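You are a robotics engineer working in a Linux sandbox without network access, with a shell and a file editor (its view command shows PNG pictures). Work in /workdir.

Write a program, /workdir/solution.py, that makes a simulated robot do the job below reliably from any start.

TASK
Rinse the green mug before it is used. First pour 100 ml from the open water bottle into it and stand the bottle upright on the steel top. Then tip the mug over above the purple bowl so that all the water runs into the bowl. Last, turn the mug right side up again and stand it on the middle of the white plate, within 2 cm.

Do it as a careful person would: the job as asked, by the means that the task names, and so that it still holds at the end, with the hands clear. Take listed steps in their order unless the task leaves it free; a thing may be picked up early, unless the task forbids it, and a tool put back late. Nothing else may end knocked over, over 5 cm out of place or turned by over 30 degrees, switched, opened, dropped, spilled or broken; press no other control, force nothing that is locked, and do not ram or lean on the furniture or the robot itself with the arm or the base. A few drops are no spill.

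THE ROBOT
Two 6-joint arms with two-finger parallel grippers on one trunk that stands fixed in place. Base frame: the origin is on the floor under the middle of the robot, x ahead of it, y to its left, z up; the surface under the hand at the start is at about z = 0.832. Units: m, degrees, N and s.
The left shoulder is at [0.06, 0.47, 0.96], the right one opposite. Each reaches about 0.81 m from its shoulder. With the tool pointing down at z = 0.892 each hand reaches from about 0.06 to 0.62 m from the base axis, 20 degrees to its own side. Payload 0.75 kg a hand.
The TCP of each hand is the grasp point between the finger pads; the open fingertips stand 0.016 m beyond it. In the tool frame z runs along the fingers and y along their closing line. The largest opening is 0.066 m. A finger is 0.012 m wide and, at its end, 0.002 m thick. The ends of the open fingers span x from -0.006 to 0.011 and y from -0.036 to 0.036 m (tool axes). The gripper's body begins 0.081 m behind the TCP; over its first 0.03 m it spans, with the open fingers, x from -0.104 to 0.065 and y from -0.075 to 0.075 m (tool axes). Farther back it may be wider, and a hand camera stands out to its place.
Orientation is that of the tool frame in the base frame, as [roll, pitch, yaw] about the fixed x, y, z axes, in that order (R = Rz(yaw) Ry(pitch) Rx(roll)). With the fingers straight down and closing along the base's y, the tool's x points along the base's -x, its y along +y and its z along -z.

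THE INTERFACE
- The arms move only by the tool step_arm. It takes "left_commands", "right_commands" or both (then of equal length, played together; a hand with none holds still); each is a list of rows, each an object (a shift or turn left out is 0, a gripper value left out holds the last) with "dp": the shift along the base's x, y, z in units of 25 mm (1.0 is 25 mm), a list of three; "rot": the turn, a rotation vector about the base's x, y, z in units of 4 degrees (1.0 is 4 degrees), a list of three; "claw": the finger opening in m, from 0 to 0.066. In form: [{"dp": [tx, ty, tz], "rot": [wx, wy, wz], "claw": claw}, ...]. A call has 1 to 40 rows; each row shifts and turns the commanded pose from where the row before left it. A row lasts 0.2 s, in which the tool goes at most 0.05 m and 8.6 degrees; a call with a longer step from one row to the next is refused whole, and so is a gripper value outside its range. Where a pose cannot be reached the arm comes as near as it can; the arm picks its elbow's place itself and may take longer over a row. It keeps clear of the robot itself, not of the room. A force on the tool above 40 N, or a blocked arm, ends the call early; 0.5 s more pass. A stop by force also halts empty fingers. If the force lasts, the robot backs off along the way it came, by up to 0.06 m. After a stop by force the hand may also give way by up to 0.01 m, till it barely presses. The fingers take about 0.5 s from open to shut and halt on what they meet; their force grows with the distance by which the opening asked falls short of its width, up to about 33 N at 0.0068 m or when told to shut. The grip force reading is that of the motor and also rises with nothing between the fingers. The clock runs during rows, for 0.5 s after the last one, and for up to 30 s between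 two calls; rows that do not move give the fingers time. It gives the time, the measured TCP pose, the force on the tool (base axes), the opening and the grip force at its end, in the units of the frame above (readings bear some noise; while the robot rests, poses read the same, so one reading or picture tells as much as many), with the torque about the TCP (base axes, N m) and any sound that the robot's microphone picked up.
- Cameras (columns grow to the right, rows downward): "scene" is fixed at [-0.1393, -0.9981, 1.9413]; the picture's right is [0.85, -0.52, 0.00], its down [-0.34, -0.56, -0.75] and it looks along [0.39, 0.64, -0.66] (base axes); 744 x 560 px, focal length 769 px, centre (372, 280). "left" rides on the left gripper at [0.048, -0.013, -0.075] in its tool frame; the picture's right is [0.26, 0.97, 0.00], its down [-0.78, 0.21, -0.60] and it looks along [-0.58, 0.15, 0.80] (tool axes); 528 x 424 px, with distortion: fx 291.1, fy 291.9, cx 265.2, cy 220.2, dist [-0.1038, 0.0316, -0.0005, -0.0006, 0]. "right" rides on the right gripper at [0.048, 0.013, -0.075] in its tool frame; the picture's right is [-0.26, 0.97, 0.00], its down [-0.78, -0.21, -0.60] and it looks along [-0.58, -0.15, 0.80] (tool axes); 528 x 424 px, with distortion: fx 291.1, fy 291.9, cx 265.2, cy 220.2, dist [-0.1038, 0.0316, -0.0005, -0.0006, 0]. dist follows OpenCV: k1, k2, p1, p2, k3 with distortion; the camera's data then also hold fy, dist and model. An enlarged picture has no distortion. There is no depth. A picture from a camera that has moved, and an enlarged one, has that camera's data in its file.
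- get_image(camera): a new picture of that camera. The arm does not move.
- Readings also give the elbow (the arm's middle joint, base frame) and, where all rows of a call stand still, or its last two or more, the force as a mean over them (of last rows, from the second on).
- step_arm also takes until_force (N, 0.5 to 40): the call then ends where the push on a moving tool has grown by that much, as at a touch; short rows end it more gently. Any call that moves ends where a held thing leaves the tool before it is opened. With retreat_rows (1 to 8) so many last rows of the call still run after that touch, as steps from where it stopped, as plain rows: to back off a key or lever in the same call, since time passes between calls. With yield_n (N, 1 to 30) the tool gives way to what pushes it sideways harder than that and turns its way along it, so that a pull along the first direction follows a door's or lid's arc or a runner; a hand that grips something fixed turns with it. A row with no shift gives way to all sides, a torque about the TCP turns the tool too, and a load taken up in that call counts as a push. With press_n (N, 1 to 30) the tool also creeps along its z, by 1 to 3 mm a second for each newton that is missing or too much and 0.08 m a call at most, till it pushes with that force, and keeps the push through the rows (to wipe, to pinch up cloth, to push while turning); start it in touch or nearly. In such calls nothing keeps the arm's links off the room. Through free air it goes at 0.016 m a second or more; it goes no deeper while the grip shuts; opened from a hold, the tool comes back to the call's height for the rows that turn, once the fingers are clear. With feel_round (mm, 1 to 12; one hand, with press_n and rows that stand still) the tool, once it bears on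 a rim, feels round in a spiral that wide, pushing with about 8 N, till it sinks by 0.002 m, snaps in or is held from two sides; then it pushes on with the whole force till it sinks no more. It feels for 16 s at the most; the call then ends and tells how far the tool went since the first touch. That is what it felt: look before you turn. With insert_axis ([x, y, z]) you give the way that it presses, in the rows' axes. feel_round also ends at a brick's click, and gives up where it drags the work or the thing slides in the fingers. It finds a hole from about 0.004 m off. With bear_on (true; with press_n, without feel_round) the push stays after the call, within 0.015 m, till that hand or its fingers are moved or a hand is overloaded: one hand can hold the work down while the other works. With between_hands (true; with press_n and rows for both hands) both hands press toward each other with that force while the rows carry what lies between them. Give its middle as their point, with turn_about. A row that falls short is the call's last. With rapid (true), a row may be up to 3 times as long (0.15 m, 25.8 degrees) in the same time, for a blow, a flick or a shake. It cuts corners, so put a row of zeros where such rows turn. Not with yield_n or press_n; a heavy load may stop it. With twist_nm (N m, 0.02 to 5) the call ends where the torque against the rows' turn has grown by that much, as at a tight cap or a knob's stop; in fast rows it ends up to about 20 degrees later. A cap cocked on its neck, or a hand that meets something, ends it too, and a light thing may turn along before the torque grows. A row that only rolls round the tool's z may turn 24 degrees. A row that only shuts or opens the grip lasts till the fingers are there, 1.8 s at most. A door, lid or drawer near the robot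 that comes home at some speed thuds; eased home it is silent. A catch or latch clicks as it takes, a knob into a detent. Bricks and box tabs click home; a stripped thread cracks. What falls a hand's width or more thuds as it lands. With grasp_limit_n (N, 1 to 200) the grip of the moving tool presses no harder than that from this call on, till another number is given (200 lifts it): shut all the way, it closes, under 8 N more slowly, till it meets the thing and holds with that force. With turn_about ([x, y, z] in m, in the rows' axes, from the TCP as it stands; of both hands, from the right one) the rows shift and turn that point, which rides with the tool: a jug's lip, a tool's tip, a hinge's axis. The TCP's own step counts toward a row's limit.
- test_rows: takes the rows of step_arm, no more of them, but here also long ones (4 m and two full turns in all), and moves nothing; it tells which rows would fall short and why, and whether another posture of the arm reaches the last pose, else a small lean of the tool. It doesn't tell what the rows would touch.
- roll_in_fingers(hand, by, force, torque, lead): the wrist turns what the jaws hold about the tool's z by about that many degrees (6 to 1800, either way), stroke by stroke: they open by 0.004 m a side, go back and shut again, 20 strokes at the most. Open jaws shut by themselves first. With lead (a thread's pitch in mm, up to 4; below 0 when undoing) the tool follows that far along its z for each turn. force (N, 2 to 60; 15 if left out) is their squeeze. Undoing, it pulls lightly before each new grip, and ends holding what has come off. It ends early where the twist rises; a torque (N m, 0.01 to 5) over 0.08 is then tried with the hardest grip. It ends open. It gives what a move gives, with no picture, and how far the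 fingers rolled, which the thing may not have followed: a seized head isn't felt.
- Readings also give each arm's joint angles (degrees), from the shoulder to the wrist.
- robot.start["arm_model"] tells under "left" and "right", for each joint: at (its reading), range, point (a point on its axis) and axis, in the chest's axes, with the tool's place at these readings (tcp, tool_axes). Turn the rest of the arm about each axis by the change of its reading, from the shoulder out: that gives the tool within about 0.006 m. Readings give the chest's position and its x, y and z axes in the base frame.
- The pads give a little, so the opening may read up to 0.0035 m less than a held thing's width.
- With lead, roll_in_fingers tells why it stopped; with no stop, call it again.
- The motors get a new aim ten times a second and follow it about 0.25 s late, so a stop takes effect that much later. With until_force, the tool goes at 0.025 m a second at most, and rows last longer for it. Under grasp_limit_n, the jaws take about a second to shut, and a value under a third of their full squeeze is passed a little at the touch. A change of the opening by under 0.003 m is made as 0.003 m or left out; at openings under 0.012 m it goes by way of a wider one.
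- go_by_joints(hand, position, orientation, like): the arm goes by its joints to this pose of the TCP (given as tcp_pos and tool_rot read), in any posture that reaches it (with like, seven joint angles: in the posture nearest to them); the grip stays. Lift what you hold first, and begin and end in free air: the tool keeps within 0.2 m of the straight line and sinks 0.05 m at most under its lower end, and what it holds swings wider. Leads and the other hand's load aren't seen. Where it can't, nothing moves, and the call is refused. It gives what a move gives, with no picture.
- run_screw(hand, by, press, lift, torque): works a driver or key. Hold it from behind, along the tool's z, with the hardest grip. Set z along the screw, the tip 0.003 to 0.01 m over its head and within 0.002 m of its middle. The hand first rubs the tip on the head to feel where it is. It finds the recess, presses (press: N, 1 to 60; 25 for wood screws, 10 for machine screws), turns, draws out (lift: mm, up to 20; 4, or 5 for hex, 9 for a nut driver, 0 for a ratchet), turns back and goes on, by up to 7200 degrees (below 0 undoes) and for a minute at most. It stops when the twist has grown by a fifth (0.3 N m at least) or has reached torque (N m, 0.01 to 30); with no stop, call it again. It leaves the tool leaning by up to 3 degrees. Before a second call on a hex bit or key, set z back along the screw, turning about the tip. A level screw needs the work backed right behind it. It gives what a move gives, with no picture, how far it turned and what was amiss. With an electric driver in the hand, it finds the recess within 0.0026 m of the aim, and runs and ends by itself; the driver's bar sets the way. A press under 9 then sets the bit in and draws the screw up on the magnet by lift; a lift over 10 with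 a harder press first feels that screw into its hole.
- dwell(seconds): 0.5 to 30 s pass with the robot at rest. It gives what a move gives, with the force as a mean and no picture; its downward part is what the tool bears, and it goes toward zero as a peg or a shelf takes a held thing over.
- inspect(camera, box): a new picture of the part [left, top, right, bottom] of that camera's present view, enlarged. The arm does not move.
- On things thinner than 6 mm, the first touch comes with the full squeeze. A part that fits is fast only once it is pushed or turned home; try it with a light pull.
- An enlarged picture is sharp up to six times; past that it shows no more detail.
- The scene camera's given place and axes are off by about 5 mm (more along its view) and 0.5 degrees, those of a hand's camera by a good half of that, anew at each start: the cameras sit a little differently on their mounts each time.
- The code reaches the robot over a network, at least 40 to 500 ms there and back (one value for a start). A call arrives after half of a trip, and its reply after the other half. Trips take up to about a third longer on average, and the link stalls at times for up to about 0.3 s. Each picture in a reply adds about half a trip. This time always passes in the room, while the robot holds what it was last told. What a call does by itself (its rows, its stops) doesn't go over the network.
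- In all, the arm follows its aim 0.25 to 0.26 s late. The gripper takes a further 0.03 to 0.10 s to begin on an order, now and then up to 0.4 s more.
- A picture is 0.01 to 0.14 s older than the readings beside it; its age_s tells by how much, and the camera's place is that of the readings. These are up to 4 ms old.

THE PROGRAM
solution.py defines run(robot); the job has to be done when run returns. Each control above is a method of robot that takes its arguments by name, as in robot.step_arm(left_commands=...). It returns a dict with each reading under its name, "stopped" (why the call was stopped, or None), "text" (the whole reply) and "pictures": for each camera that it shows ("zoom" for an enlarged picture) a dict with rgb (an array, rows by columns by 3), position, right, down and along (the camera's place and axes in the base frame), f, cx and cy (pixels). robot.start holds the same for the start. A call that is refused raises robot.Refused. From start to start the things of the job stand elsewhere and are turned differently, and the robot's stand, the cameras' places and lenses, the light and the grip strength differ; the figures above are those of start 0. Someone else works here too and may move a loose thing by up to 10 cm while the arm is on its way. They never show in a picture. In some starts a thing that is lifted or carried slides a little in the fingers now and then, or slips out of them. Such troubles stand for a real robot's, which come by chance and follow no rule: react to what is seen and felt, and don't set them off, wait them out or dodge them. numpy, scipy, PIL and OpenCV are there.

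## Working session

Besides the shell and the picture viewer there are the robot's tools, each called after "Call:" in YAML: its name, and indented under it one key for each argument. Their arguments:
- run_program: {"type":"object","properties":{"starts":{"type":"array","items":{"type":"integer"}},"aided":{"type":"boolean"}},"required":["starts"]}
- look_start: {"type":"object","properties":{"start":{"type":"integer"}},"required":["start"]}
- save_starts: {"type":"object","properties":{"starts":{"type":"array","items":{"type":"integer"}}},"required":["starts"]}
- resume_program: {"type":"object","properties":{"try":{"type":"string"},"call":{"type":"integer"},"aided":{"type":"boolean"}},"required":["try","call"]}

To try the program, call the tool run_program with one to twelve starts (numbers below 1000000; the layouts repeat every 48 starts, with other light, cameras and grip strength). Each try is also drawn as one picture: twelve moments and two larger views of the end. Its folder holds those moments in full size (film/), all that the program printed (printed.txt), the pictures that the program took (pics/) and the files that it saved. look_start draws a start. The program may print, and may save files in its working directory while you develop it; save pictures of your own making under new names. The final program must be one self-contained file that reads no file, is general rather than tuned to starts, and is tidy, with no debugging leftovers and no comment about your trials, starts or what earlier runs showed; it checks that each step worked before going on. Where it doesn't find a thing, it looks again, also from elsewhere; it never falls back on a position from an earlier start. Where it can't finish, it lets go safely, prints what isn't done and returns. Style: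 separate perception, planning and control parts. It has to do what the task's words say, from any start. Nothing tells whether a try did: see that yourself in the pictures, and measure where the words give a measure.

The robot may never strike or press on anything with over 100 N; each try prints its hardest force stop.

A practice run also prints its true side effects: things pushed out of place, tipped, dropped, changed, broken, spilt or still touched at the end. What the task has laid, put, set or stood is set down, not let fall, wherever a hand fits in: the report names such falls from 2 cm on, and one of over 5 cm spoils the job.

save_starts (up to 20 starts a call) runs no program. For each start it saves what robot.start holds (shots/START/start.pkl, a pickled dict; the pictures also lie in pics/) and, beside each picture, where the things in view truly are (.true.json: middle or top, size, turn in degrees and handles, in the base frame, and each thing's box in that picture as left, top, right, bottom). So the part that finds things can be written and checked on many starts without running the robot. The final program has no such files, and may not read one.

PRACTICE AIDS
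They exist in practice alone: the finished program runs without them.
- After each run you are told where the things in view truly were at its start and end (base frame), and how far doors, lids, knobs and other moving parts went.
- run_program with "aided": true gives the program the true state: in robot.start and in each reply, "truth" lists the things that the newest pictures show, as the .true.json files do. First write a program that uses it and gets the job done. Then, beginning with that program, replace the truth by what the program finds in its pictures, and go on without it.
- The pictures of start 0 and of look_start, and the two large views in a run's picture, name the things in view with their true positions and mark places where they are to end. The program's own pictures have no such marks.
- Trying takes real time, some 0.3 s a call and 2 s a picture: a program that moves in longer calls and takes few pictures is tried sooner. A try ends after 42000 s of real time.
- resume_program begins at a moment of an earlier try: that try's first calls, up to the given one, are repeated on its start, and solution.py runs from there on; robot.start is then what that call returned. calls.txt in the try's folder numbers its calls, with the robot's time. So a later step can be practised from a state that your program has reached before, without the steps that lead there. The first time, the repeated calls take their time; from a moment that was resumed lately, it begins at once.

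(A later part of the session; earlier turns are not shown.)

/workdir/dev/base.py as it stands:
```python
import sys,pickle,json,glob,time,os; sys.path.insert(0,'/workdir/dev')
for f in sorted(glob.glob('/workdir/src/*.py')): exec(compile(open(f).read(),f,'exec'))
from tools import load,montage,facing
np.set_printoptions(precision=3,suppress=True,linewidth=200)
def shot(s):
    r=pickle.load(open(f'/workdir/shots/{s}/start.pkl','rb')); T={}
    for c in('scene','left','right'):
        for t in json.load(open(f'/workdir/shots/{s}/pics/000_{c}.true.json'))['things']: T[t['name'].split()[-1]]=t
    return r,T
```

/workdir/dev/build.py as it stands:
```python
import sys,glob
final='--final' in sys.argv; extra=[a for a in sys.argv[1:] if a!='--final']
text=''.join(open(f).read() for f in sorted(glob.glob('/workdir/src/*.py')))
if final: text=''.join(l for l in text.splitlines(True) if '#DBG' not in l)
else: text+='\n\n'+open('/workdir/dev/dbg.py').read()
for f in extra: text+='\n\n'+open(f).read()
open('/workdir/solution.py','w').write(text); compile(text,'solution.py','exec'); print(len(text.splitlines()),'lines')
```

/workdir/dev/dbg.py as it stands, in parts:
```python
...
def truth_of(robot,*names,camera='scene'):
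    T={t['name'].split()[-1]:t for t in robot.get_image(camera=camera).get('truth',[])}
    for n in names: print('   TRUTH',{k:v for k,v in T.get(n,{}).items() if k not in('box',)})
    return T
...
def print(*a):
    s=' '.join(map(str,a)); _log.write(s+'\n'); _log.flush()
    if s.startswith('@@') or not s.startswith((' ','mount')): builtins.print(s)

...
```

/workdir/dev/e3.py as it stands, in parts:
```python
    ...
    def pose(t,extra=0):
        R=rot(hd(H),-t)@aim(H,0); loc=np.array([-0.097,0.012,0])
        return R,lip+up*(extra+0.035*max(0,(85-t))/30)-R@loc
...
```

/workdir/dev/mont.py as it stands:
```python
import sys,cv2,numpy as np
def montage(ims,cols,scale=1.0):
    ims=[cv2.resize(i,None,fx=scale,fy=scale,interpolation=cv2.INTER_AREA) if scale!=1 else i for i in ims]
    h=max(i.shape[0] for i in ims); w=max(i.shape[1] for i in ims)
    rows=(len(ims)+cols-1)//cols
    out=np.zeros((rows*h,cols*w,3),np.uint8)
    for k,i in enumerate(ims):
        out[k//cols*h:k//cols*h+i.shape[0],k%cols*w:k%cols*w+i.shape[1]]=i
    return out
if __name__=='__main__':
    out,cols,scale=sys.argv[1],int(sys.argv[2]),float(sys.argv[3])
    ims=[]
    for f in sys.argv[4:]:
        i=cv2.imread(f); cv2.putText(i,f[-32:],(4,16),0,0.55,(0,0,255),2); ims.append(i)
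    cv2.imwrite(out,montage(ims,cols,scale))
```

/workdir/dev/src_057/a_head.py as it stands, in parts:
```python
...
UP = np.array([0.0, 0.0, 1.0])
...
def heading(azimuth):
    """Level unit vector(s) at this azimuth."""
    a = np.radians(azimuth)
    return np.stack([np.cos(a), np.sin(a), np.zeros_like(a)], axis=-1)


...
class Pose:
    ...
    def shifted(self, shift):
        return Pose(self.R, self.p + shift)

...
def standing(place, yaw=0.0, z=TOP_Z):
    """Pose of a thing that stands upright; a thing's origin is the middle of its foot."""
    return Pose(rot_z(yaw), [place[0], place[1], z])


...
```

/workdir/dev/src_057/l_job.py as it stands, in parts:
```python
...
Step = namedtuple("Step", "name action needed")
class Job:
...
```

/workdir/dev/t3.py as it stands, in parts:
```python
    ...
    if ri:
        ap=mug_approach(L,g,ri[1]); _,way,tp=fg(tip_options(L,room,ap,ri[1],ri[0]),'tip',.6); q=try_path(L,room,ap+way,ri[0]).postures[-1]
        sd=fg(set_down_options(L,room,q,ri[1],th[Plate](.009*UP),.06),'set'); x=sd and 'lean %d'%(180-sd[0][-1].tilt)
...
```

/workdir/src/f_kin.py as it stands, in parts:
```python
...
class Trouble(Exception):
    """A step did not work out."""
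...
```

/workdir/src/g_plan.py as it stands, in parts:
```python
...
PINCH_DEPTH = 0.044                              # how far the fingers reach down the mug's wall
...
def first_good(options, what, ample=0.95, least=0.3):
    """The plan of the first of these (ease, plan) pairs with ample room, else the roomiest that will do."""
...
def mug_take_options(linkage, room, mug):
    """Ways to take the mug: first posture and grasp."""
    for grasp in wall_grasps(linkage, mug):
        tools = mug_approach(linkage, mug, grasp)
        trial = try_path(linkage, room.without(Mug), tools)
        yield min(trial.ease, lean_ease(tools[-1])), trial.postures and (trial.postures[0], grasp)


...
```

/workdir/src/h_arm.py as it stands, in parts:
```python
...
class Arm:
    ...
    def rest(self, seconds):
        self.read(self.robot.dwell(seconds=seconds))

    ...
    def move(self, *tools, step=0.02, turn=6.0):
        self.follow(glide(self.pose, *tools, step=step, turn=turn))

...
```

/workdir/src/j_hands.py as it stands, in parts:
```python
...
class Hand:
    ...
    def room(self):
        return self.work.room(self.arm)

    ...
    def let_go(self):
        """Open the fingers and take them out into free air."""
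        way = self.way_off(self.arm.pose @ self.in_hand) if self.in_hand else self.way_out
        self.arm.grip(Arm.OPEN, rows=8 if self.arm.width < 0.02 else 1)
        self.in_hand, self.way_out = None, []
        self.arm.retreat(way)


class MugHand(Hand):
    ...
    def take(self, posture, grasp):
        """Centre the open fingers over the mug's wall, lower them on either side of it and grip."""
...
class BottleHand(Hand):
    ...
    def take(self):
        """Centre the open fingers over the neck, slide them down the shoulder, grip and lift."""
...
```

```bash
cd /workdir; sed -i 's/q=try_path(L,room,ap/q=try_path(L,room.without(Mug),ap/' dev/t3.py; (python3 dev/t3.py 'range(0,8)' > /tmp/t3a.txt 2>&1 & python3 dev/t3.py '[9,14,15,19,29,31,40,42]' > /tmp/t3b.txt 2>&1; wait); cat /tmp/t3a.txt /tmp/t3b.txt
cat > dev/p13.py <<'EOF'
def run(robot):
    job=Job(robot); job.ATTEMPTS=2
    job.work.things[Bottle]=standing([.4,-.3]); N=(Mug,Bowl,Plate)
    job.steps=[Step('relocate',job.mug.relocate,N)]+job.steps[2:]
    job.run()
EOF
python3 dev/build.py dev/p13.py
```

```text
0 [0.281 0.113 0.832] 0.42 ('-68/-96', 0.065) -81/96 lean 23 rinse 0.90/3 tip 0.90/3 set 0.05/4 3s
1 [0.284 0.155 0.832] 0.39 ('-81/96', 0.065) -81/96 lean 14 rinse 0.57/1 tip 0.57/4 set -0.04/4 2s
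2 [0.403 0.063 0.841] 0.53 ('-81/96', 0.065) -81/96 lean 0 place 0.80/4 rinse 0.82/1 tip 0.82/1 8s
3 [0.326 0.011 0.841] 0.53 ('-68/-96', 0.065) -116/96 lean 0 place 0.80/4 rinse 0.68/7 tip 0.68/3 7s
4 [ 0.407 -0.006  0.841] 0.59 ('-68/-96', 0.065) -81/96 lean 0 place 0.80/6 rinse 0.63/1 tip 0.63/1 3s
5 [ 0.367 -0.013  0.841] 0.57 ('-103/-96', 0.065) -103/-96 lean 0 place 0.80/4 rinse 0.77/9 tip 0.77/1 6s
6 [0.334 0.125 0.832] 0.44 ('-81/96', 0.065) -81/96 lean 21 set 0.47/7 2s
7 [0.319 0.138 0.832] 0.42 ('-81/96', 0.065) -81/96 lean 12 rinse 0.66/3 tip 0.66/3 3s
9 [0.334 0.127 0.832] 0.44 ('-81/96', 0.065) -81/96 lean 27 set 0.19/5 3s
14 [0.287 0.152 0.832] 0.39 ('-68/-96', 0.065) -81/96 lean 10 rinse 0.43/24 tip 0.43/4 3s
15 [ 0.352 -0.023  0.841] 0.57 ('-103/-96', 0.065) -103/-96 lean 0 place 0.80/4 rinse 0.71/3 tip 0.71/3 4s
19 [0.319 0.161 0.832] 0.4 ('-81/96', 0.065) -81/96 lean 15 place 0.84/8 rinse 0.76/1 tip 0.76/1 set 0.83/7 6s
29 [0.319 0.166 0.832] 0.4 ('-81/96', 0.065) -81/96 lean 16 rinse 0.73/1 tip 0.73/1 set 0.81/7 1s
31 [0.368 0.029 0.841] 0.54 ('-68/-96', 0.065) -116/96 lean 0 place 0.80/3 5s
40 [0.286 0.174 0.832] 0.37 ('-81/96', 0.065) -81/96 lean 11 place 0.83/8 8s
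42 [0.3   0.185 0.832] 0.37 ('-81/96', 0.065) -81/96 lean 9 place 0.85/6 bot 0.85/6 set 0.82/5 8s
2051 lines
```

Call:
run_program:
  starts: [15,19,29,21,28,23]
  aided: true

```text
start 15: the program ran to its end; ended at 176 s after 184 calls; force stops 0; side effects: mug tipped; picture: runs/058_start15/film.png
truly, at the start (base frame, m): sparkling water bottle middle [0.3, -0.323, 0.938], turned 135.0 degrees; mug middle [0.298, 0.231, 0.879], turned -90.0 degrees; steel draining top top [0.54, -0.01, 0.832], turned -90.0 degrees; purple mixing bowl middle [0.692, 0.181, 0.879], turned 26.0 degrees; dinner plate middle [0.37, 0.004, 0.844], turned -90.0 degrees; lid middle [0.48, -0.25, 0.838], turned -90.0 degrees
truly, at the end (base frame, m): sparkling water bottle middle [0.3, -0.323, 0.938], turned 135.0 degrees; mug middle [0.286, 0.042, 0.882], turned -149.0 degrees; steel draining top top [0.54, -0.01, 0.832], turned -90.0 degrees; purple mixing bowl middle [0.692, 0.181, 0.879], turned 26.0 degrees; dinner plate middle [0.37, 0.004, 0.844], turned -90.0 degrees; lid middle [0.48, -0.25, 0.838], turned -90.0 degrees
@@ relocate [ 0.3586 -0.0285  0.841 ] 0.065
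@@ took -81 96 0.0051 [-19.   9.   4.]
@@ stood ([0.335, -0.025, 0.886], 0) -164
@@ took -81 96 0.0037 [-16.  10.   3.]
Trouble while trying to empty the mug into the bowl: the mug has slid too far in the fingers
@@ took -72 96 0.0044 [-14.  16.  13.]
Trouble while trying to empty the mug into the bowl: the left arm was stopped: stopped in row 7 (left hand): the held thing left the tool; the commanded pose is now the measured one
Not done: empty the mug into the bowl; stand the mug on the plate

start 19: the program ran to its end; ended at 127 s after 150 calls; force stops 0; side effects: none; picture: runs/058_start19/film.png
truly, at the start (base frame, m): sparkling water bottle middle [0.348, -0.319, 0.938], turned -78.0 degrees; mug middle [0.355, 0.234, 0.879], turned -90.0 degrees; steel draining top top [0.54, -0.06, 0.832], turned -90.0 degrees; purple mixing bowl middle [0.678, 0.133, 0.879], turned 124.0 degrees; dinner plate middle [0.37, -0.048, 0.844], turned -90.0 degrees; lid middle [0.48, -0.3, 0.838], turned -90.0 degrees
truly, at the end (base frame, m): sparkling water bottle middle [0.348, -0.319, 0.938], turned -78.0 degrees; mug middle [0.411, 0.169, 0.879], turned -131.0 degrees; steel draining top top [0.54, -0.06, 0.832], turned -90.0 degrees; purple mixing bowl middle [0.678, 0.133, 0.879], turned 124.0 degrees; dinner plate middle [0.37, -0.048, 0.844], turned -90.0 degrees; lid middle [0.48, -0.3, 0.838], turned -90.0 degrees
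@@ relocate [0.319 0.167 0.832] 0.065
@@ took -81 96 0.005 [13.  4.  5.]
@@ stood ([0.316, 0.158, 0.879], 0) -154
Trouble while trying to empty the mug into the bowl: the mug is not where it was
@@ took -83 96 0.0039 [9. 4. 2.]
Trouble while trying to empty the mug into the bowl: the mug and the bowl do not show together
Not done: empty the mug into the bowl; stand the mug on the plate

start 29: the program ran to its end; ended at 375 s after 365 calls; force stops 3, the hardest at 40 N; side effects: mug tipped; mug is still touched; mug was dropped, not set down; picture: runs/058_start29/film.png
truly, at the start (base frame, m): sparkling water bottle middle [0.444, -0.314, 0.938], turned 10.0 degrees; mug middle [0.33, 0.266, 0.879], turned -90.0 degrees; steel draining top top [0.59, -0.01, 0.832], turned -90.0 degrees; purple mixing bowl middle [0.711, 0.212, 0.879], turned -13.0 degrees; dinner plate middle [0.372, -0.049, 0.844], turned 104.0 degrees; lid middle [0.53, -0.25, 0.838], turned -90.0 degrees
truly, at the end (base frame, m): sparkling water bottle middle [0.444, -0.314, 0.938], turned 10.0 degrees; mug middle [0.211, 0.227, 0.87], turned -123.0 degrees; steel draining top top [0.59, -0.01, 0.832], turned -90.0 degrees; purple mixing bowl middle [0.69, 0.205, 0.879], turned -7.0 degrees; dinner plate middle [0.372, -0.049, 0.844], turned 104.0 degrees; lid middle [0.53, -0.25, 0.838], turned -90.0 degrees
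@@ relocate [0.319 0.165 0.832] 0.065
@@ took -81 96 0.0042 [16. -4.  8.]
@@ stood ([0.316, 0.152, 0.879], 0) -155
@@ took -79 96 0.0046 [12. -5.  5.]
@@ brim ('err rad/tan/z', [-8.0, 4.0, -10.0], 46, 'lever', 0.598)
Trouble while trying to empty the mug into the bowl: the left arm was stopped: stopped in row 10 (left hand): the force on the tool passed its limit at 40 N (the readings are from after the stop); the commanded pose is now the measured one
Trouble while trying to put the mug down: the left arm was stopped: stopped in row 4 (left hand): the force on the tool passed its limit at 40 N (the readings are from after the stop); the commanded pose is now the measured one
Trouble while trying to put the mug down: the left arm cannot follow its path
@@ took -99 96 0.0049 [12. -5.  5.]
@@ brim ('err rad/tan/z', [-2.0, -1.0, -11.0], 44, 'lever', 0.592)
Trouble while trying to empty the mug into the bowl: the left arm was stopped: stopped in row 22 (left hand): the force on the tool passed its limit at 40 N (the readings are from after the stop); the commanded pose is now the measured one
Trouble while trying to put the mug down: the mug met no support
Trouble while trying to put the mug down: the mug met no support
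Trouble while trying to put the mug down: the mug met no support
Not done: empty the mug into the bowl; stand the mug on the plate

start 21: the program ran to its end; ended at 268 s after 311 calls; force stops 1, the hardest at 40 N; side effects: none; picture: runs/058_start21/film.png
truly, at the start (base frame, m): sparkling water bottle middle [0.258, -0.261, 0.938], turned -75.0 degrees; mug middle [0.282, 0.256, 0.879], turned -90.0 degrees; steel draining top top [0.54, -0.01, 0.832], turned -90.0 degrees; purple mixing bowl middle [0.689, 0.278, 0.879], turned 7.0 degrees; dinner plate middle [0.462, -0.029, 0.844], turned -88.0 degrees; lid middle [0.48, -0.25, 0.838], turned -90.0 degrees
truly, at the end (base frame, m): sparkling water bottle middle [0.258, -0.261, 0.938], turned -75.0 degrees; mug middle [0.286, 0.143, 0.879], turned -141.0 degrees; purple mixing bowl middle [0.689, 0.278, 0.879], turned 7.0 degrees; dinner plate middle [0.462, -0.029, 0.844], turned -88.0 degrees; lid middle [0.48, -0.25, 0.838], turned -90.0 degrees
@@ relocate [0.3111 0.15   0.832 ] 0.065
@@ took -81 96 0.0048 [ -0. -14.   7.]
@@ stood ([0.298, 0.133, 0.879], 0) -157
@@ took -81 96 0.0041 [  2. -16.   8.]
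@@ brim ('err rad/tan/z', [-7.0, -38.0, 15.0], 50, 'lever', 0.592)
Trouble while trying to empty the mug into the bowl: the left arm was stopped: stopped in row 9 (left hand): the force on the tool passed its limit at 40 N (the readings are from after the stop); the commanded pose is now the measured one
Trouble while trying to put the mug down: the mug met no support
@@ took -92 96 0.0033 [  1. -16.   8.]
Trouble while trying to empty the mug into the bowl: the bowl or the mug does not stay in its place
Not done: empty the mug into the bowl; stand the mug on the plate

start 28: the program ran to its end; ended at 100 s after 80 calls; force stops 0; side effects: none; picture: runs/058_start28/film.png
truly, at the start (base frame, m): sparkling water bottle middle [0.361, -0.284, 0.938], turned -175.0 degrees; mug middle [0.277, 0.322, 0.879], turned -90.0 degrees; steel draining top top [0.54, -0.01, 0.832], turned -90.0 degrees; purple mixing bowl middle [0.648, 0.245, 0.879], turned -81.0 degrees; dinner plate middle [0.321, 0.078, 0.844], turned -1.0 degrees; lid middle [0.48, -0.25, 0.838], turned -90.0 degrees
truly, at the end (base frame, m): sparkling water bottle middle [0.361, -0.284, 0.938], turned -175.0 degrees; mug middle [0.581, -0.062, 0.879], turned -153.0 degrees; steel draining top top [0.54, -0.01, 0.832], turned -90.0 degrees; purple mixing bowl middle [0.648, 0.245, 0.879], turned -81.0 degrees; dinner plate middle [0.321, 0.078, 0.844], turned -1.0 degrees; lid middle [0.48, -0.25, 0.838], turned -90.0 degrees
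@@ relocate [0.5398 0.0292 0.832 ] 0.135
@@ took -81 96 0.0049 [-10. -10.   5.]
@@ stood ([0.518, 0.013, 0.879], 0) -148
Trouble while trying to empty the mug into the bowl: the mug is not where it was
Trouble while trying to look around: found no way to look at the mug
Not done: empty the mug into the bowl; stand the mug on the plate

start 23: the program ran to its end; ended at 93 s after 113 calls; force stops 0; side effects: none; picture: runs/058_start23/film.png
truly, at the start (base frame, m): sparkling water bottle middle [0.361, -0.216, 0.938], turned 123.0 degrees; mug middle [0.316, 0.223, 0.879], turned -90.0 degrees; steel draining top top [0.54, -0.01, 0.832], turned -90.0 degrees; purple mixing bowl middle [0.729, 0.172, 0.879], turned -22.0 degrees; dinner plate middle [0.37, 0.007, 0.844], turned -90.0 degrees; lid middle [0.48, -0.25, 0.838], turned -90.0 degrees
truly, at the end (base frame, m): sparkling water bottle middle [0.361, -0.216, 0.938], turned 123.0 degrees; mug middle [0.264, 0.277, 0.879], turned -97.0 degrees; steel draining top top [0.54, -0.01, 0.832], turned -90.0 degrees; purple mixing bowl middle [0.729, 0.172, 0.879], turned -22.0 degrees; dinner plate middle [0.37, 0.007, 0.844], turned -90.0 degrees; lid middle [0.48, -0.25, 0.838], turned -90.0 degrees
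@@ relocate [ 0.3411 -0.0342  0.841 ] 0.065
@@ took -81 96 0.005 [ 9. 11.  3.]
Trouble while trying to relocate: the mug and the plate do not show together
@@ relocate [ 0.3411 -0.0342  0.841 ] 0.065
Trouble while trying to relocate: the mug is not where it was
Not done: relocate; empty the mug into the bowl; stand the mug on the plate
```

```bash
cd /workdir; for d in runs/058_start{15,29,21}; do echo "== $d"; grep -h "^@@\|^Trouble\|^  held\|touch\|track\|  bowl" $d/log.txt | sed 's/touch \([a-z]*\) .* \([^ ]* [^ ]* end\)/touch \1 \2/' | cut -c1-130 | head -48; done; python3 dev/mont.py /tmp/m114.png 4 0.7 $(ls runs/058_start15/d*_held.jpg | head -12)
```

```text
== runs/058_start15
@@ relocate [ 0.3586 -0.0285  0.841 ] 0.065
    track mug grip 27 err [ 2. -6. -2.] tilt 0 4 z 0.88 w 0.0051
  held [0.31, 0.26, 0.33, 0.3, 0.26, 0.05] 0.33 [ 1.3 -1.1 -0.2] [ 0.1  0.3 -4.1]
@@ took -81 96 0.0051 [-19.   9.   4.]
    track mug carry 30 err [ 3. -4. -2.] tilt 1 5 z 0.94 w 0.0051
  held [0.28, 0.26, 0.33, 0.28, 0.2, 0.21] 0.33 [ 0.9 -1.2  0.1] [-0.1  0.8 -3.7]
    track mug carry 39 err [ 0. -9. -5.] tilt 3 1 z 0.946 w 0.0051
  held [0.31, 0.26, 0.33, 0.35, 0.31, 0.26] 0.35 [ 0.9 -2.1  1.2] [-0.4  2.5 -8.5]
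    track mug carry 43 err [ 0. -8. -5.] tilt 3 1 z 0.92 w 0.0051
  held [0.3, 0.29, 0.33, 0.35, 0.33, 0.28] 0.35 [ 1.  -2.   1.7] [-0.4  2.3 -8.9]
    track mug carry 47 err [ 0. -8. -5.] tilt 3 0 z 0.923 w 0.0051
    track mug hover 48 err [-0. -8. -5.] tilt 4 0 z 0.927 w 0.0051
    touch left 3/5.1 3/7.3 end [ 0.5 -0.3  3.4]
    track mug down 58 err [-0. -9. -5.] tilt 3 0 z 0.886 w 0.0051
  held [0.29, 0.29, 0.33, 0.35, 0.33, 0.08] 0.35 [ 1.  -2.   1.6] [-0.4  2.3 -8.7]
@@ stood ([0.335, -0.025, 0.886], 0) -164
    track mug grip 88 err [-1. -4. -5.] tilt 2 4 z 0.886 w 0.0037
  held [0.3, 0.26, 0.32, 0.32, 0.3, 0.09] 0.32 [ 0.9 -0.9  0.2] [-0.   0.4 -4.8]
@@ took -81 96 0.0037 [-16.  10.   3.]
    track mug carry 90 err [-1. -5. -5.] tilt 1 4 z 0.919 w 0.0037
  held [0.31, 0.26, 0.33, 0.32, 0.29, 0.27] 0.33 [ 1.  -1.   0.3] [-0.   0.4 -4.6]
    track mug carry 99 err [  9.  -4. -34.] tilt 6 1 z 0.989 w 0.0034
  held [0.62, 0.02, 0.66, 0.69, 0.69, 0.69] 0.69 [ 0.3  2.3 -1.1] [  0.1   0.2 -30. ]
  bowl [0.6715 0.182  0.8355] [0.6783 0.1807 0.8355]
Trouble while trying to empty the mug into the bowl: the mug has slid too far in the fingers
  held [0.7, 0.69, 0.72, 0.7, 0.74, 0.61] 0.74 [4.8 0.9 0.3] [-0.1  0.3 -7.1]
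  held [0.75, 0.75, 0.77, 0.73, 0.66, 0.59] 0.77 [ 1.   0.6 -0.1] [ 0.  -0.  -0.6]
  held [0.75, 0.75, 0.75, 0.73, 0.66, 0.59] 0.75 [ 0.6 -0.2 -0. ] [ 0.1 -0.2 -1.2]
    track mug hover 116 err [-0.  3. -0.] tilt 6 3 z 0.93 w 0.0034
    touch left -3/0.1 -4/8.1 end [ 0.3 -0.5 -3.7]
    track mug down 126 err [-0.  3. -1.] tilt 5 4 z 0.888 w 0.0034
    track mug grip 158 err [ 1. -5. -4.] tilt 0 4 z 0.886 w 0.0044
  held [0.26, 0.24, 0.29, 0.29, 0.08, 0.08] 0.29 [ 0.8 -1.2  2.9] [-0.7  0.8 -4.1]
@@ took -72 96 0.0044 [-14.  16.  13.]
    track mug carry 160 err [ 2. -5. -4.] tilt 1 4 z 0.918 w 0.0044
  held [0.25, 0.25, 0.3, 0.29, 0.29, 0.02] 0.3 [ 0.8 -1.3  3.5] [-0.9  1.  -3.7]
Trouble while trying to empty the mug into the bowl: the left arm was stopped: stopped in row 7 (left hand): the held thing left t
== runs/058_start29
@@ relocate [0.319 0.165 0.832] 0.065
    track mug grip 28 err [-3.  9. -4.] tilt 0 8 z 0.88 w 0.0042
  held [0.5, 0.5, 0.48, 0.5, 0.42, 0.29] 0.5 [-0.9 -1.3  1.7] [-0.1 -1.8  1.5]
@@ took -81 96 0.0042 [16. -4.  8.]
    track mug carry 31 err [-3.  6. -5.] tilt 1 6 z 0.939 w 0.0042
  held [0.54, 0.51, 0.54, 0.49, 0.5, 0.17] 0.54 [-0.1 -0.2 -0.2] [ 0.1 -0.1  0.5]
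    track mug carry 36 err [ 2. -2.  1.] tilt 7 0 z 0.952 w 0.0042
  held [0.62, 0.59, 0.62, 0.64, 0.62, 0.58] 0.64 [2.2 1.7 1. ] [-0.8  2.4 -4.2]
    track mug hover 38 err [-1. -1.  4.] tilt 8 0 z 0.934 w 0.0042
    touch left -4/4.4 -7/8.3 end [ 0.9 -0.8 -6.5]
    track mug down 48 err [ 1. -1.  4.] tilt 7 0 z 0.885 w 0.0042
@@ stood ([0.316, 0.152, 0.879], 0) -155
    track mug grip 67 err [ 3. -1.  0.] tilt 0 8 z 0.88 w 0.0046
  held [0.62, 0.62, 0.62, 0.61, 0.59, 0.44] 0.62 [ 0.5 -0.5 -0.8] [ 0.2 -0.  -0.1]
@@ took -79 96 0.0046 [12. -5.  5.]
    track mug carry 69 err [  5.   1. -19.] tilt 4 7 z 0.895 w 0.0046
  held [0.97, 0.95, 0.98, 0.98, 0.96, 0.96] 0.98 [-3.4  3.6 -0.3] [  0.6  -1.  -13.7]
    track mug carry 77 err [-14.  -4.  -2.] tilt 7 1 z 1.016 w 0.0038
  held [0.84, 0.29, 0.85, 0.87, 0.85, 0.84] 0.87 [3.4 1.  0.8] [-0.3  0.4 -4.7]
  bowl [0.7173 0.2152 0.8366] [0.7096 0.2091 0.8366]
    track mug carry 80 err [-12.  -3.  -1.] tilt 5 0 z 1.017 w 0.0038
  held [0.85, 0.6, 0.85, 0.85, 0.78, 0.76] 0.85 [ 0.4  0.1 -0.2] [-0.1  0.6 -0.9]
  bowl [0.7096 0.2091 0.8366] [0.7092 0.2094 0.8366]
    track mug carry 86 err [ -4.   9. -16.] tilt 46 48 z 0.975 w 0.0038
@@ brim ('err rad/tan/z', [-8.0, 4.0, -10.0], 46, 'lever', 0.598)
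Trouble while trying to empty the mug into the bowl: the left arm was stopped: stopped in row 10 (left hand): the force on the too
  held [0.91, 0.89, 0.9, 0.89, 0.81, 0.77] 0.91 [-0.5 -1.  -0.3] [ 0.1 -0.1  1.9]
Trouble while trying to put the mug down: the left arm was stopped: stopped in row 4 (left hand): the force on the tool passed its
  held [0.98, 0.98, 0.98, 0.98, 0.98, 0.93] 0.98 [-0.3  0.4  1. ] [-0.2 -0.3  0.5]
  held [0.98, 0.98, 0.98, 0.98, 0.98, 0.94] 0.98 [-0.3  0.1 -1.2] [ 0.3 -0.4  0.5]
  held [0.98, 0.98, 0.98, 0.98, 0.98, 0.94] 0.98 [ 0.3  0.2 -0. ] [-0.1  0.4 -2. ]
    track mug hover 110 err [-1. -5.  2.] tilt 2 7 z 0.935 w 0.0038
Trouble while trying to put the mug down: the left arm cannot follow its path
  held [0.98, 0.98, 0.98, 0.98, 0.98, 0.95] 0.98 [0.2 0.3 0.2] [-0.1  0.3 -0.1]
  held [0.98, 0.98, 0.98, 0.98, 0.96, 0.95] 0.98 [0.1 0.1 0.4] [-0.1  0.  -0.6]
  held [0.98, 0.98, 0.98, 0.98, 0.98, 0.91] 0.98 [-0.1 -0.2 -0.4] [0.1 0.3 0.4]
    track mug hover 144 err [-1. -4.  2.] tilt 2 7 z 0.919 w 0.0038
    touch left 1/4.5 -1/9.5 end [-1.8  2.3 -1.4]
    track mug down 153 err [ 1. -3.  2.] tilt 1 7 z 0.88 w 0.0038
    track mug grip 184 err [5. 3. 1.] tilt 0 7 z 0.88 w 0.0049
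  held [0.58, 0.58, 0.56, 0.59, 0.12, 0.29] 0.58 [-0.7 -0.2  0.7] [-0.3 -1.1  2.1]
@@ took -99 96 0.0049 [12. -5.  5.]
    track mug carry 187 err [ 3.  2. -1.] tilt 2 7 z 0.914 w 0.0049
  held [0.57, 0.55, 0.57, 0.57, 0.29, 0.24] 0.57 [ 0.1 -0.2  0.5] [-0.   0.1 -0.4]
    track mug carry 194 err [-9. -5. -2.] tilt 6 0 z 1.016 w 0.0046
  held [0.61, 0.58, 0.59, 0.55, 0.55, 0.15] 0.61 [-0.8 -0.3  0.6] [-0.3 -0.4 -1.1]
  bowl [0.7172 0.2155 0.8369] [0.711  0.2081 0.8369]
    track mug carry 198 err [-9. -5.  1.] tilt 7 0 z 1.021 w 0.0046
== runs/058_start21
@@ relocate [0.3111 0.15   0.832 ] 0.065
    track mug grip 18 err [ 2.  8. -7.] tilt 1 1 z 0.88 w 0.0048
  held [0.22, 0.18, 0.26, 0.3, 0.31, 0.22] 0.3 [ 0.3 -1.   3.8] [ -0.7   1.  -13. ]
@@ took -81 96 0.0048 [ -0. -14.   7.]
    track mug carry 20 err [ 2.  7. -8.] tilt 1 1 z 0.937 w 0.0048
  held [0.22, 0.18, 0.26, 0.3, 0.26, 0.2] 0.3 [ 0.2 -1.   3.6] [ -0.7   1.1 -12.8]
    track mug carry 24 err [ 4.  3. -9.] tilt 2 0 z 0.942 w 0.0048
  held [0.22, 0.18, 0.24, 0.29, 0.31, 0.24] 0.31 [ 0.  -1.   5.1] [ -1.3   3.2 -19.3]
    track mug hover 26 err [ 4.  3. -8.] tilt 1 0 z 0.921 w 0.0048
    touch left 3/4.3 2/8.1 end [0.2 0.1 1.6]
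    track mug down 34 err [ 4.  4. -8.] tilt 1 0 z 0.88 w 0.0048
@@ stood ([0.298, 0.133, 0.879], 0) -157
    track mug grip 50 err [ 6.  3. -7.] tilt 0 1 z 0.879 w 0.0041
  held [0.24, 0.18, 0.29, 0.29, 0.2, 0.27] 0.29 [ 0.2 -0.7  3.5] [-0.6  0.3 -6.4]
@@ took -81 96 0.0041 [  2. -16.   8.]
    track mug carry 52 err [ 5.  3. -6.] tilt 2 1 z 0.912 w 0.0041
  held [0.24, 0.2, 0.26, 0.29, 0.21, 0.26] 0.29 [-0.1 -1.4  4.1] [ -1.    2.3 -11.2]
    track mug carry 59 err [-2. -5. -4.] tilt 2 0 z 1.017 w 0.0041
  held [0.24, 0.2, 0.26, 0.29, 0.16, 0.23] 0.29 [-0.3 -1.3  4.1] [ -1.    2.4 -11.5]
  bowl [0.6697 0.2744 0.8401] [0.6646 0.2488 0.8489]
    track mug carry 67 err [-2. -4. -4.] tilt 2 1 z 1.027 w 0.0041
  held [0.24, 0.18, 0.26, 0.29, 0.19, 0.24] 0.29 [-0.2 -1.4  4.6] [ -1.2   2.4 -11.2]
  bowl [0.6646 0.2488 0.8489] [0.6763 0.3121 0.8133]
    track mug carry 70 err [-1. -4. -3.] tilt 1 0 z 0.993 w 0.0041
  held [0.24, 0.18, 0.26, 0.29, 0.05, 0.11] 0.29 [-0.3 -1.3  4.3] [ -1.2   2.4 -11.5]
  bowl [0.6763 0.3121 0.8133] [0.6721 0.2838 0.8346]
    track mug carry 73 err [-1. -5. -4.] tilt 2 0 z 1.013 w 0.0041
  held [0.24, 0.2, 0.26, 0.29, 0.19, 0.28] 0.29 [-0.4 -1.3  4.3] [ -1.2   2.5 -11.4]
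  bowl [0.6721 0.2838 0.8346] [0.6654 0.2535 0.8476]
    track mug carry 75 err [-3. -4. -4.] tilt 1 0 z 1.026 w 0.0041
  held [0.24, 0.18, 0.26, 0.29, 0.16, 0.26] 0.29 [-0.3 -1.4  4.2] [ -1.1   2.7 -10.9]
  bowl [0.6654 0.2535 0.8476] [0.6656 0.2487 0.8511]
    track mug carry 80 err [ 3. -4. -6.] tilt 50 49 z 1.006 w 0.0041
@@ brim ('err rad/tan/z', [-7.0, -38.0, 15.0], 50, 'lever', 0.592)
Trouble while trying to empty the mug into the bowl: the left arm was stopped: stopped in row 9 (left hand): the force on the tool
  held [0.23, 0.18, 0.25, 0.32, 0.32, 0.28] 0.32 [-0.3 -0.9  5.4] [ -1.1   1.4 -13.5]
  held [0.24, 0.15, 0.26, 0.31, 0.13, 0.24] 0.31 [ 0.1 -1.1  4.2] [ -0.9   1.5 -12.4]
  held [0.22, 0.15, 0.26, 0.29, 0.31, 0.24] 0.31 [ 0.2 -0.9  4.2] [ -0.9   1.9 -20.5]
    track mug hover 105 err [  5.   2. -15.] tilt 5 3 z 0.915 w 0.0033
    touch none 45/2.7 45/-2.9 45/-2.5 44/-1.2 44/-1.1 44/-2.3 43/3.3 42/4.0 42/3.8 39/2.3 39/5.2 37/4.5 37/-7.5 37/-7.1 37/-8.4 38
Trouble while trying to put the mug down: the mug met no support
  held [0.22, 0.15, 0.26, 0.29, 0.33, 0.26] 0.33 [ 0.4 -1.1  4.2] [ -1.    2.2 -19.5]
  held [0.22, 0.15, 0.26, 0.29, 0.33, 0.26] 0.33 [ 0.4 -1.1  4.2] [ -0.9   2.2 -19.4]
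  held [0.22, 0.15, 0.26, 0.29, 0.33, 0.22] 0.33 [ 0.4 -1.1  4. ] [ -1.    2.2 -19.6]
    track mug hover 147 err [  5.   2. -15.] tilt 5 3 z 0.914 w 0.0033
    touch left 40/-5.2 39/2.3 end [-6.6  6.1 39.5]
    track mug down 179 err [  5.   3. -15.] tilt 5 3 z 0.909 w 0.0033
    track mug grip 206 err [ 3.  6. -6.] tilt 0 0 z 0.88 w 0.0033
```

View /tmp/m114.png

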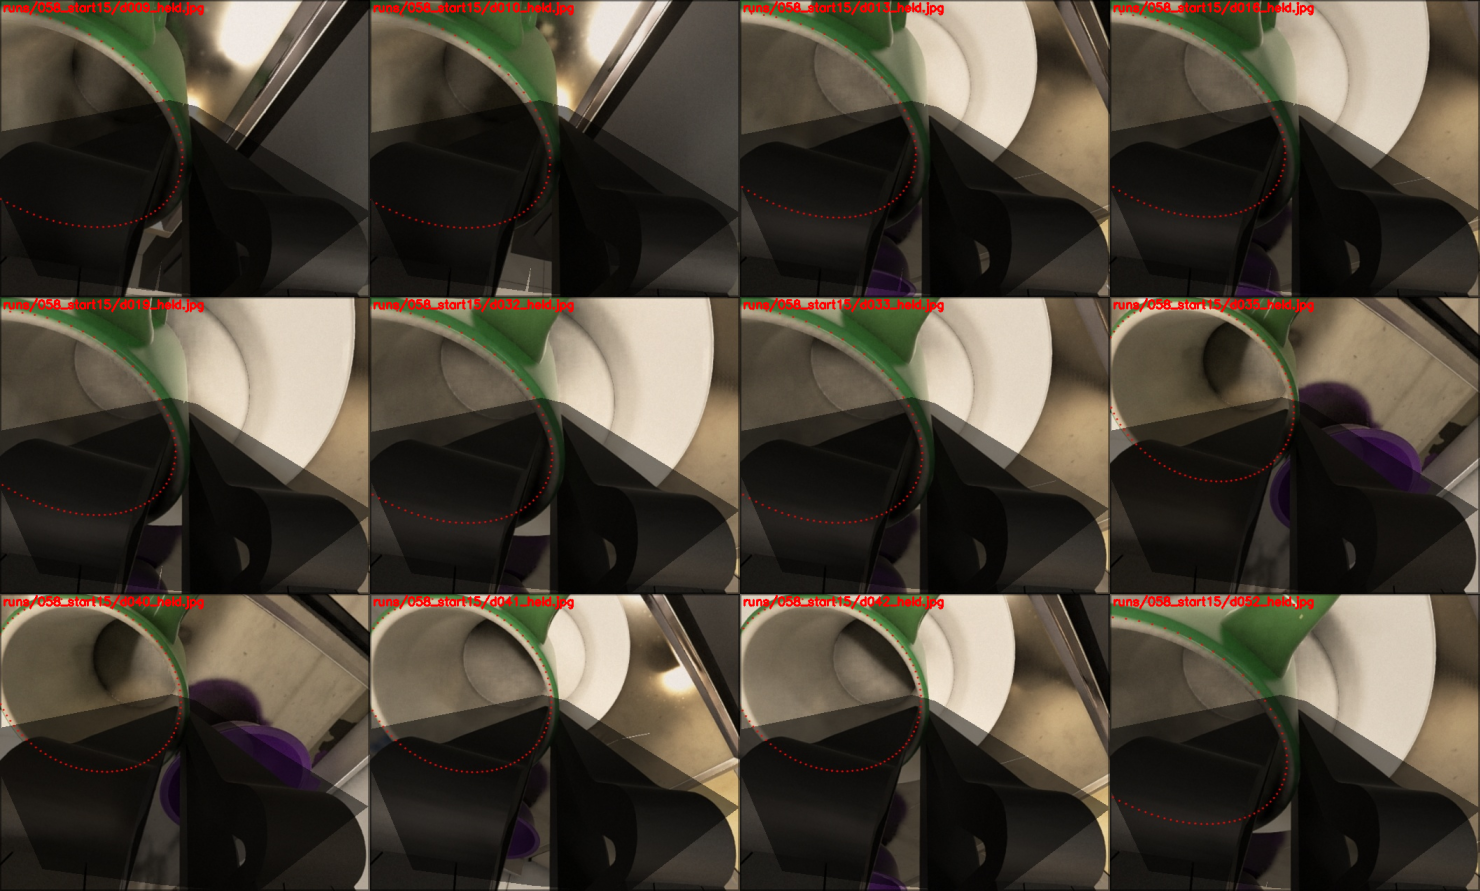

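```bash
cd /workdir; cat > dev/p14.py <<'EOF'
CASES=[(.044,200.),(.044,13.),(.056,200.),(.056,13.)]*2
def run(robot):
    global PINCH_DEPTH
    job=Job(robot); w=job.work; h=job.mug; arm=h.arm
    T={t['name'].split()[-1]:t for t in robot.start['truth']}
    w.things.update({S:standing(T[S.name]['centre']) for S in(Bowl,Plate,Bottle) if S.name in T})
    del robot.start['truth']
    def tr():
        for c in('scene','left'):
            t=truth_of(robot,camera=c).get('mug')
            if t: return t
    def note(tag):
        t=tr(); d=(arm.pose.p[2]-t['centre'][2])*1e3
        if not o: d0[:]=[d]
        o.append('%s%.0f:%.0f/%d'%(tag,arm.time,d-d0[0],t.get('tilt') or 0)+('' if o and w0[0]==arm.width else '(w%.1f)'%(arm.width*1e3))); w0[:]=[arm.width]
        if d-d0[0]>28: raise Trouble('far')
    h.measure_hold=lambda:0; d0=[]; w0=[]
    for PINCH_DEPTH,h.SQUEEZE in CASES:
        t=tr(); o=[]
        if t.get('tilt',0)>15: break
        w.things[Mug]=standing(np.array(t['centre'])-.019*heading(t['yaw']),t['yaw'])
        try:
            h.take(*first_good(mug_take_options(h.linkage,h.room(),w.things[Mug]),'take'))
        except Trouble as e:
            print('@@',e); h.let_go(); continue
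        p0=arm.pose; up=p0.shifted(.055*UP)
        try:
            note('g'); arm.move(up,step=.008); note('L')
            for k in range(2): arm.rest(2.); note('r')
            for k in range(3):
                arm.move(up.shifted([.08,0,0.02]),up,step=.015); note('m')
            arm.move(up.shifted([0,0,0.1]),up,step=.015); note('u')
        except Trouble as e: o.append(str(e)[-95:-45] or 'far')
        print('@@',PINCH_DEPTH,h.SQUEEZE,*o)
        try:
            t=tr()
            if t['centre'][2]>.884: arm.move(arm.pose.shifted((.879-t['centre'][2])*UP),step=.006)
        except Trouble as e: print('@@',e)
        h.let_go()
EOF
python3 dev/build.py dev/p14.py
```

```text
2085 lines
```

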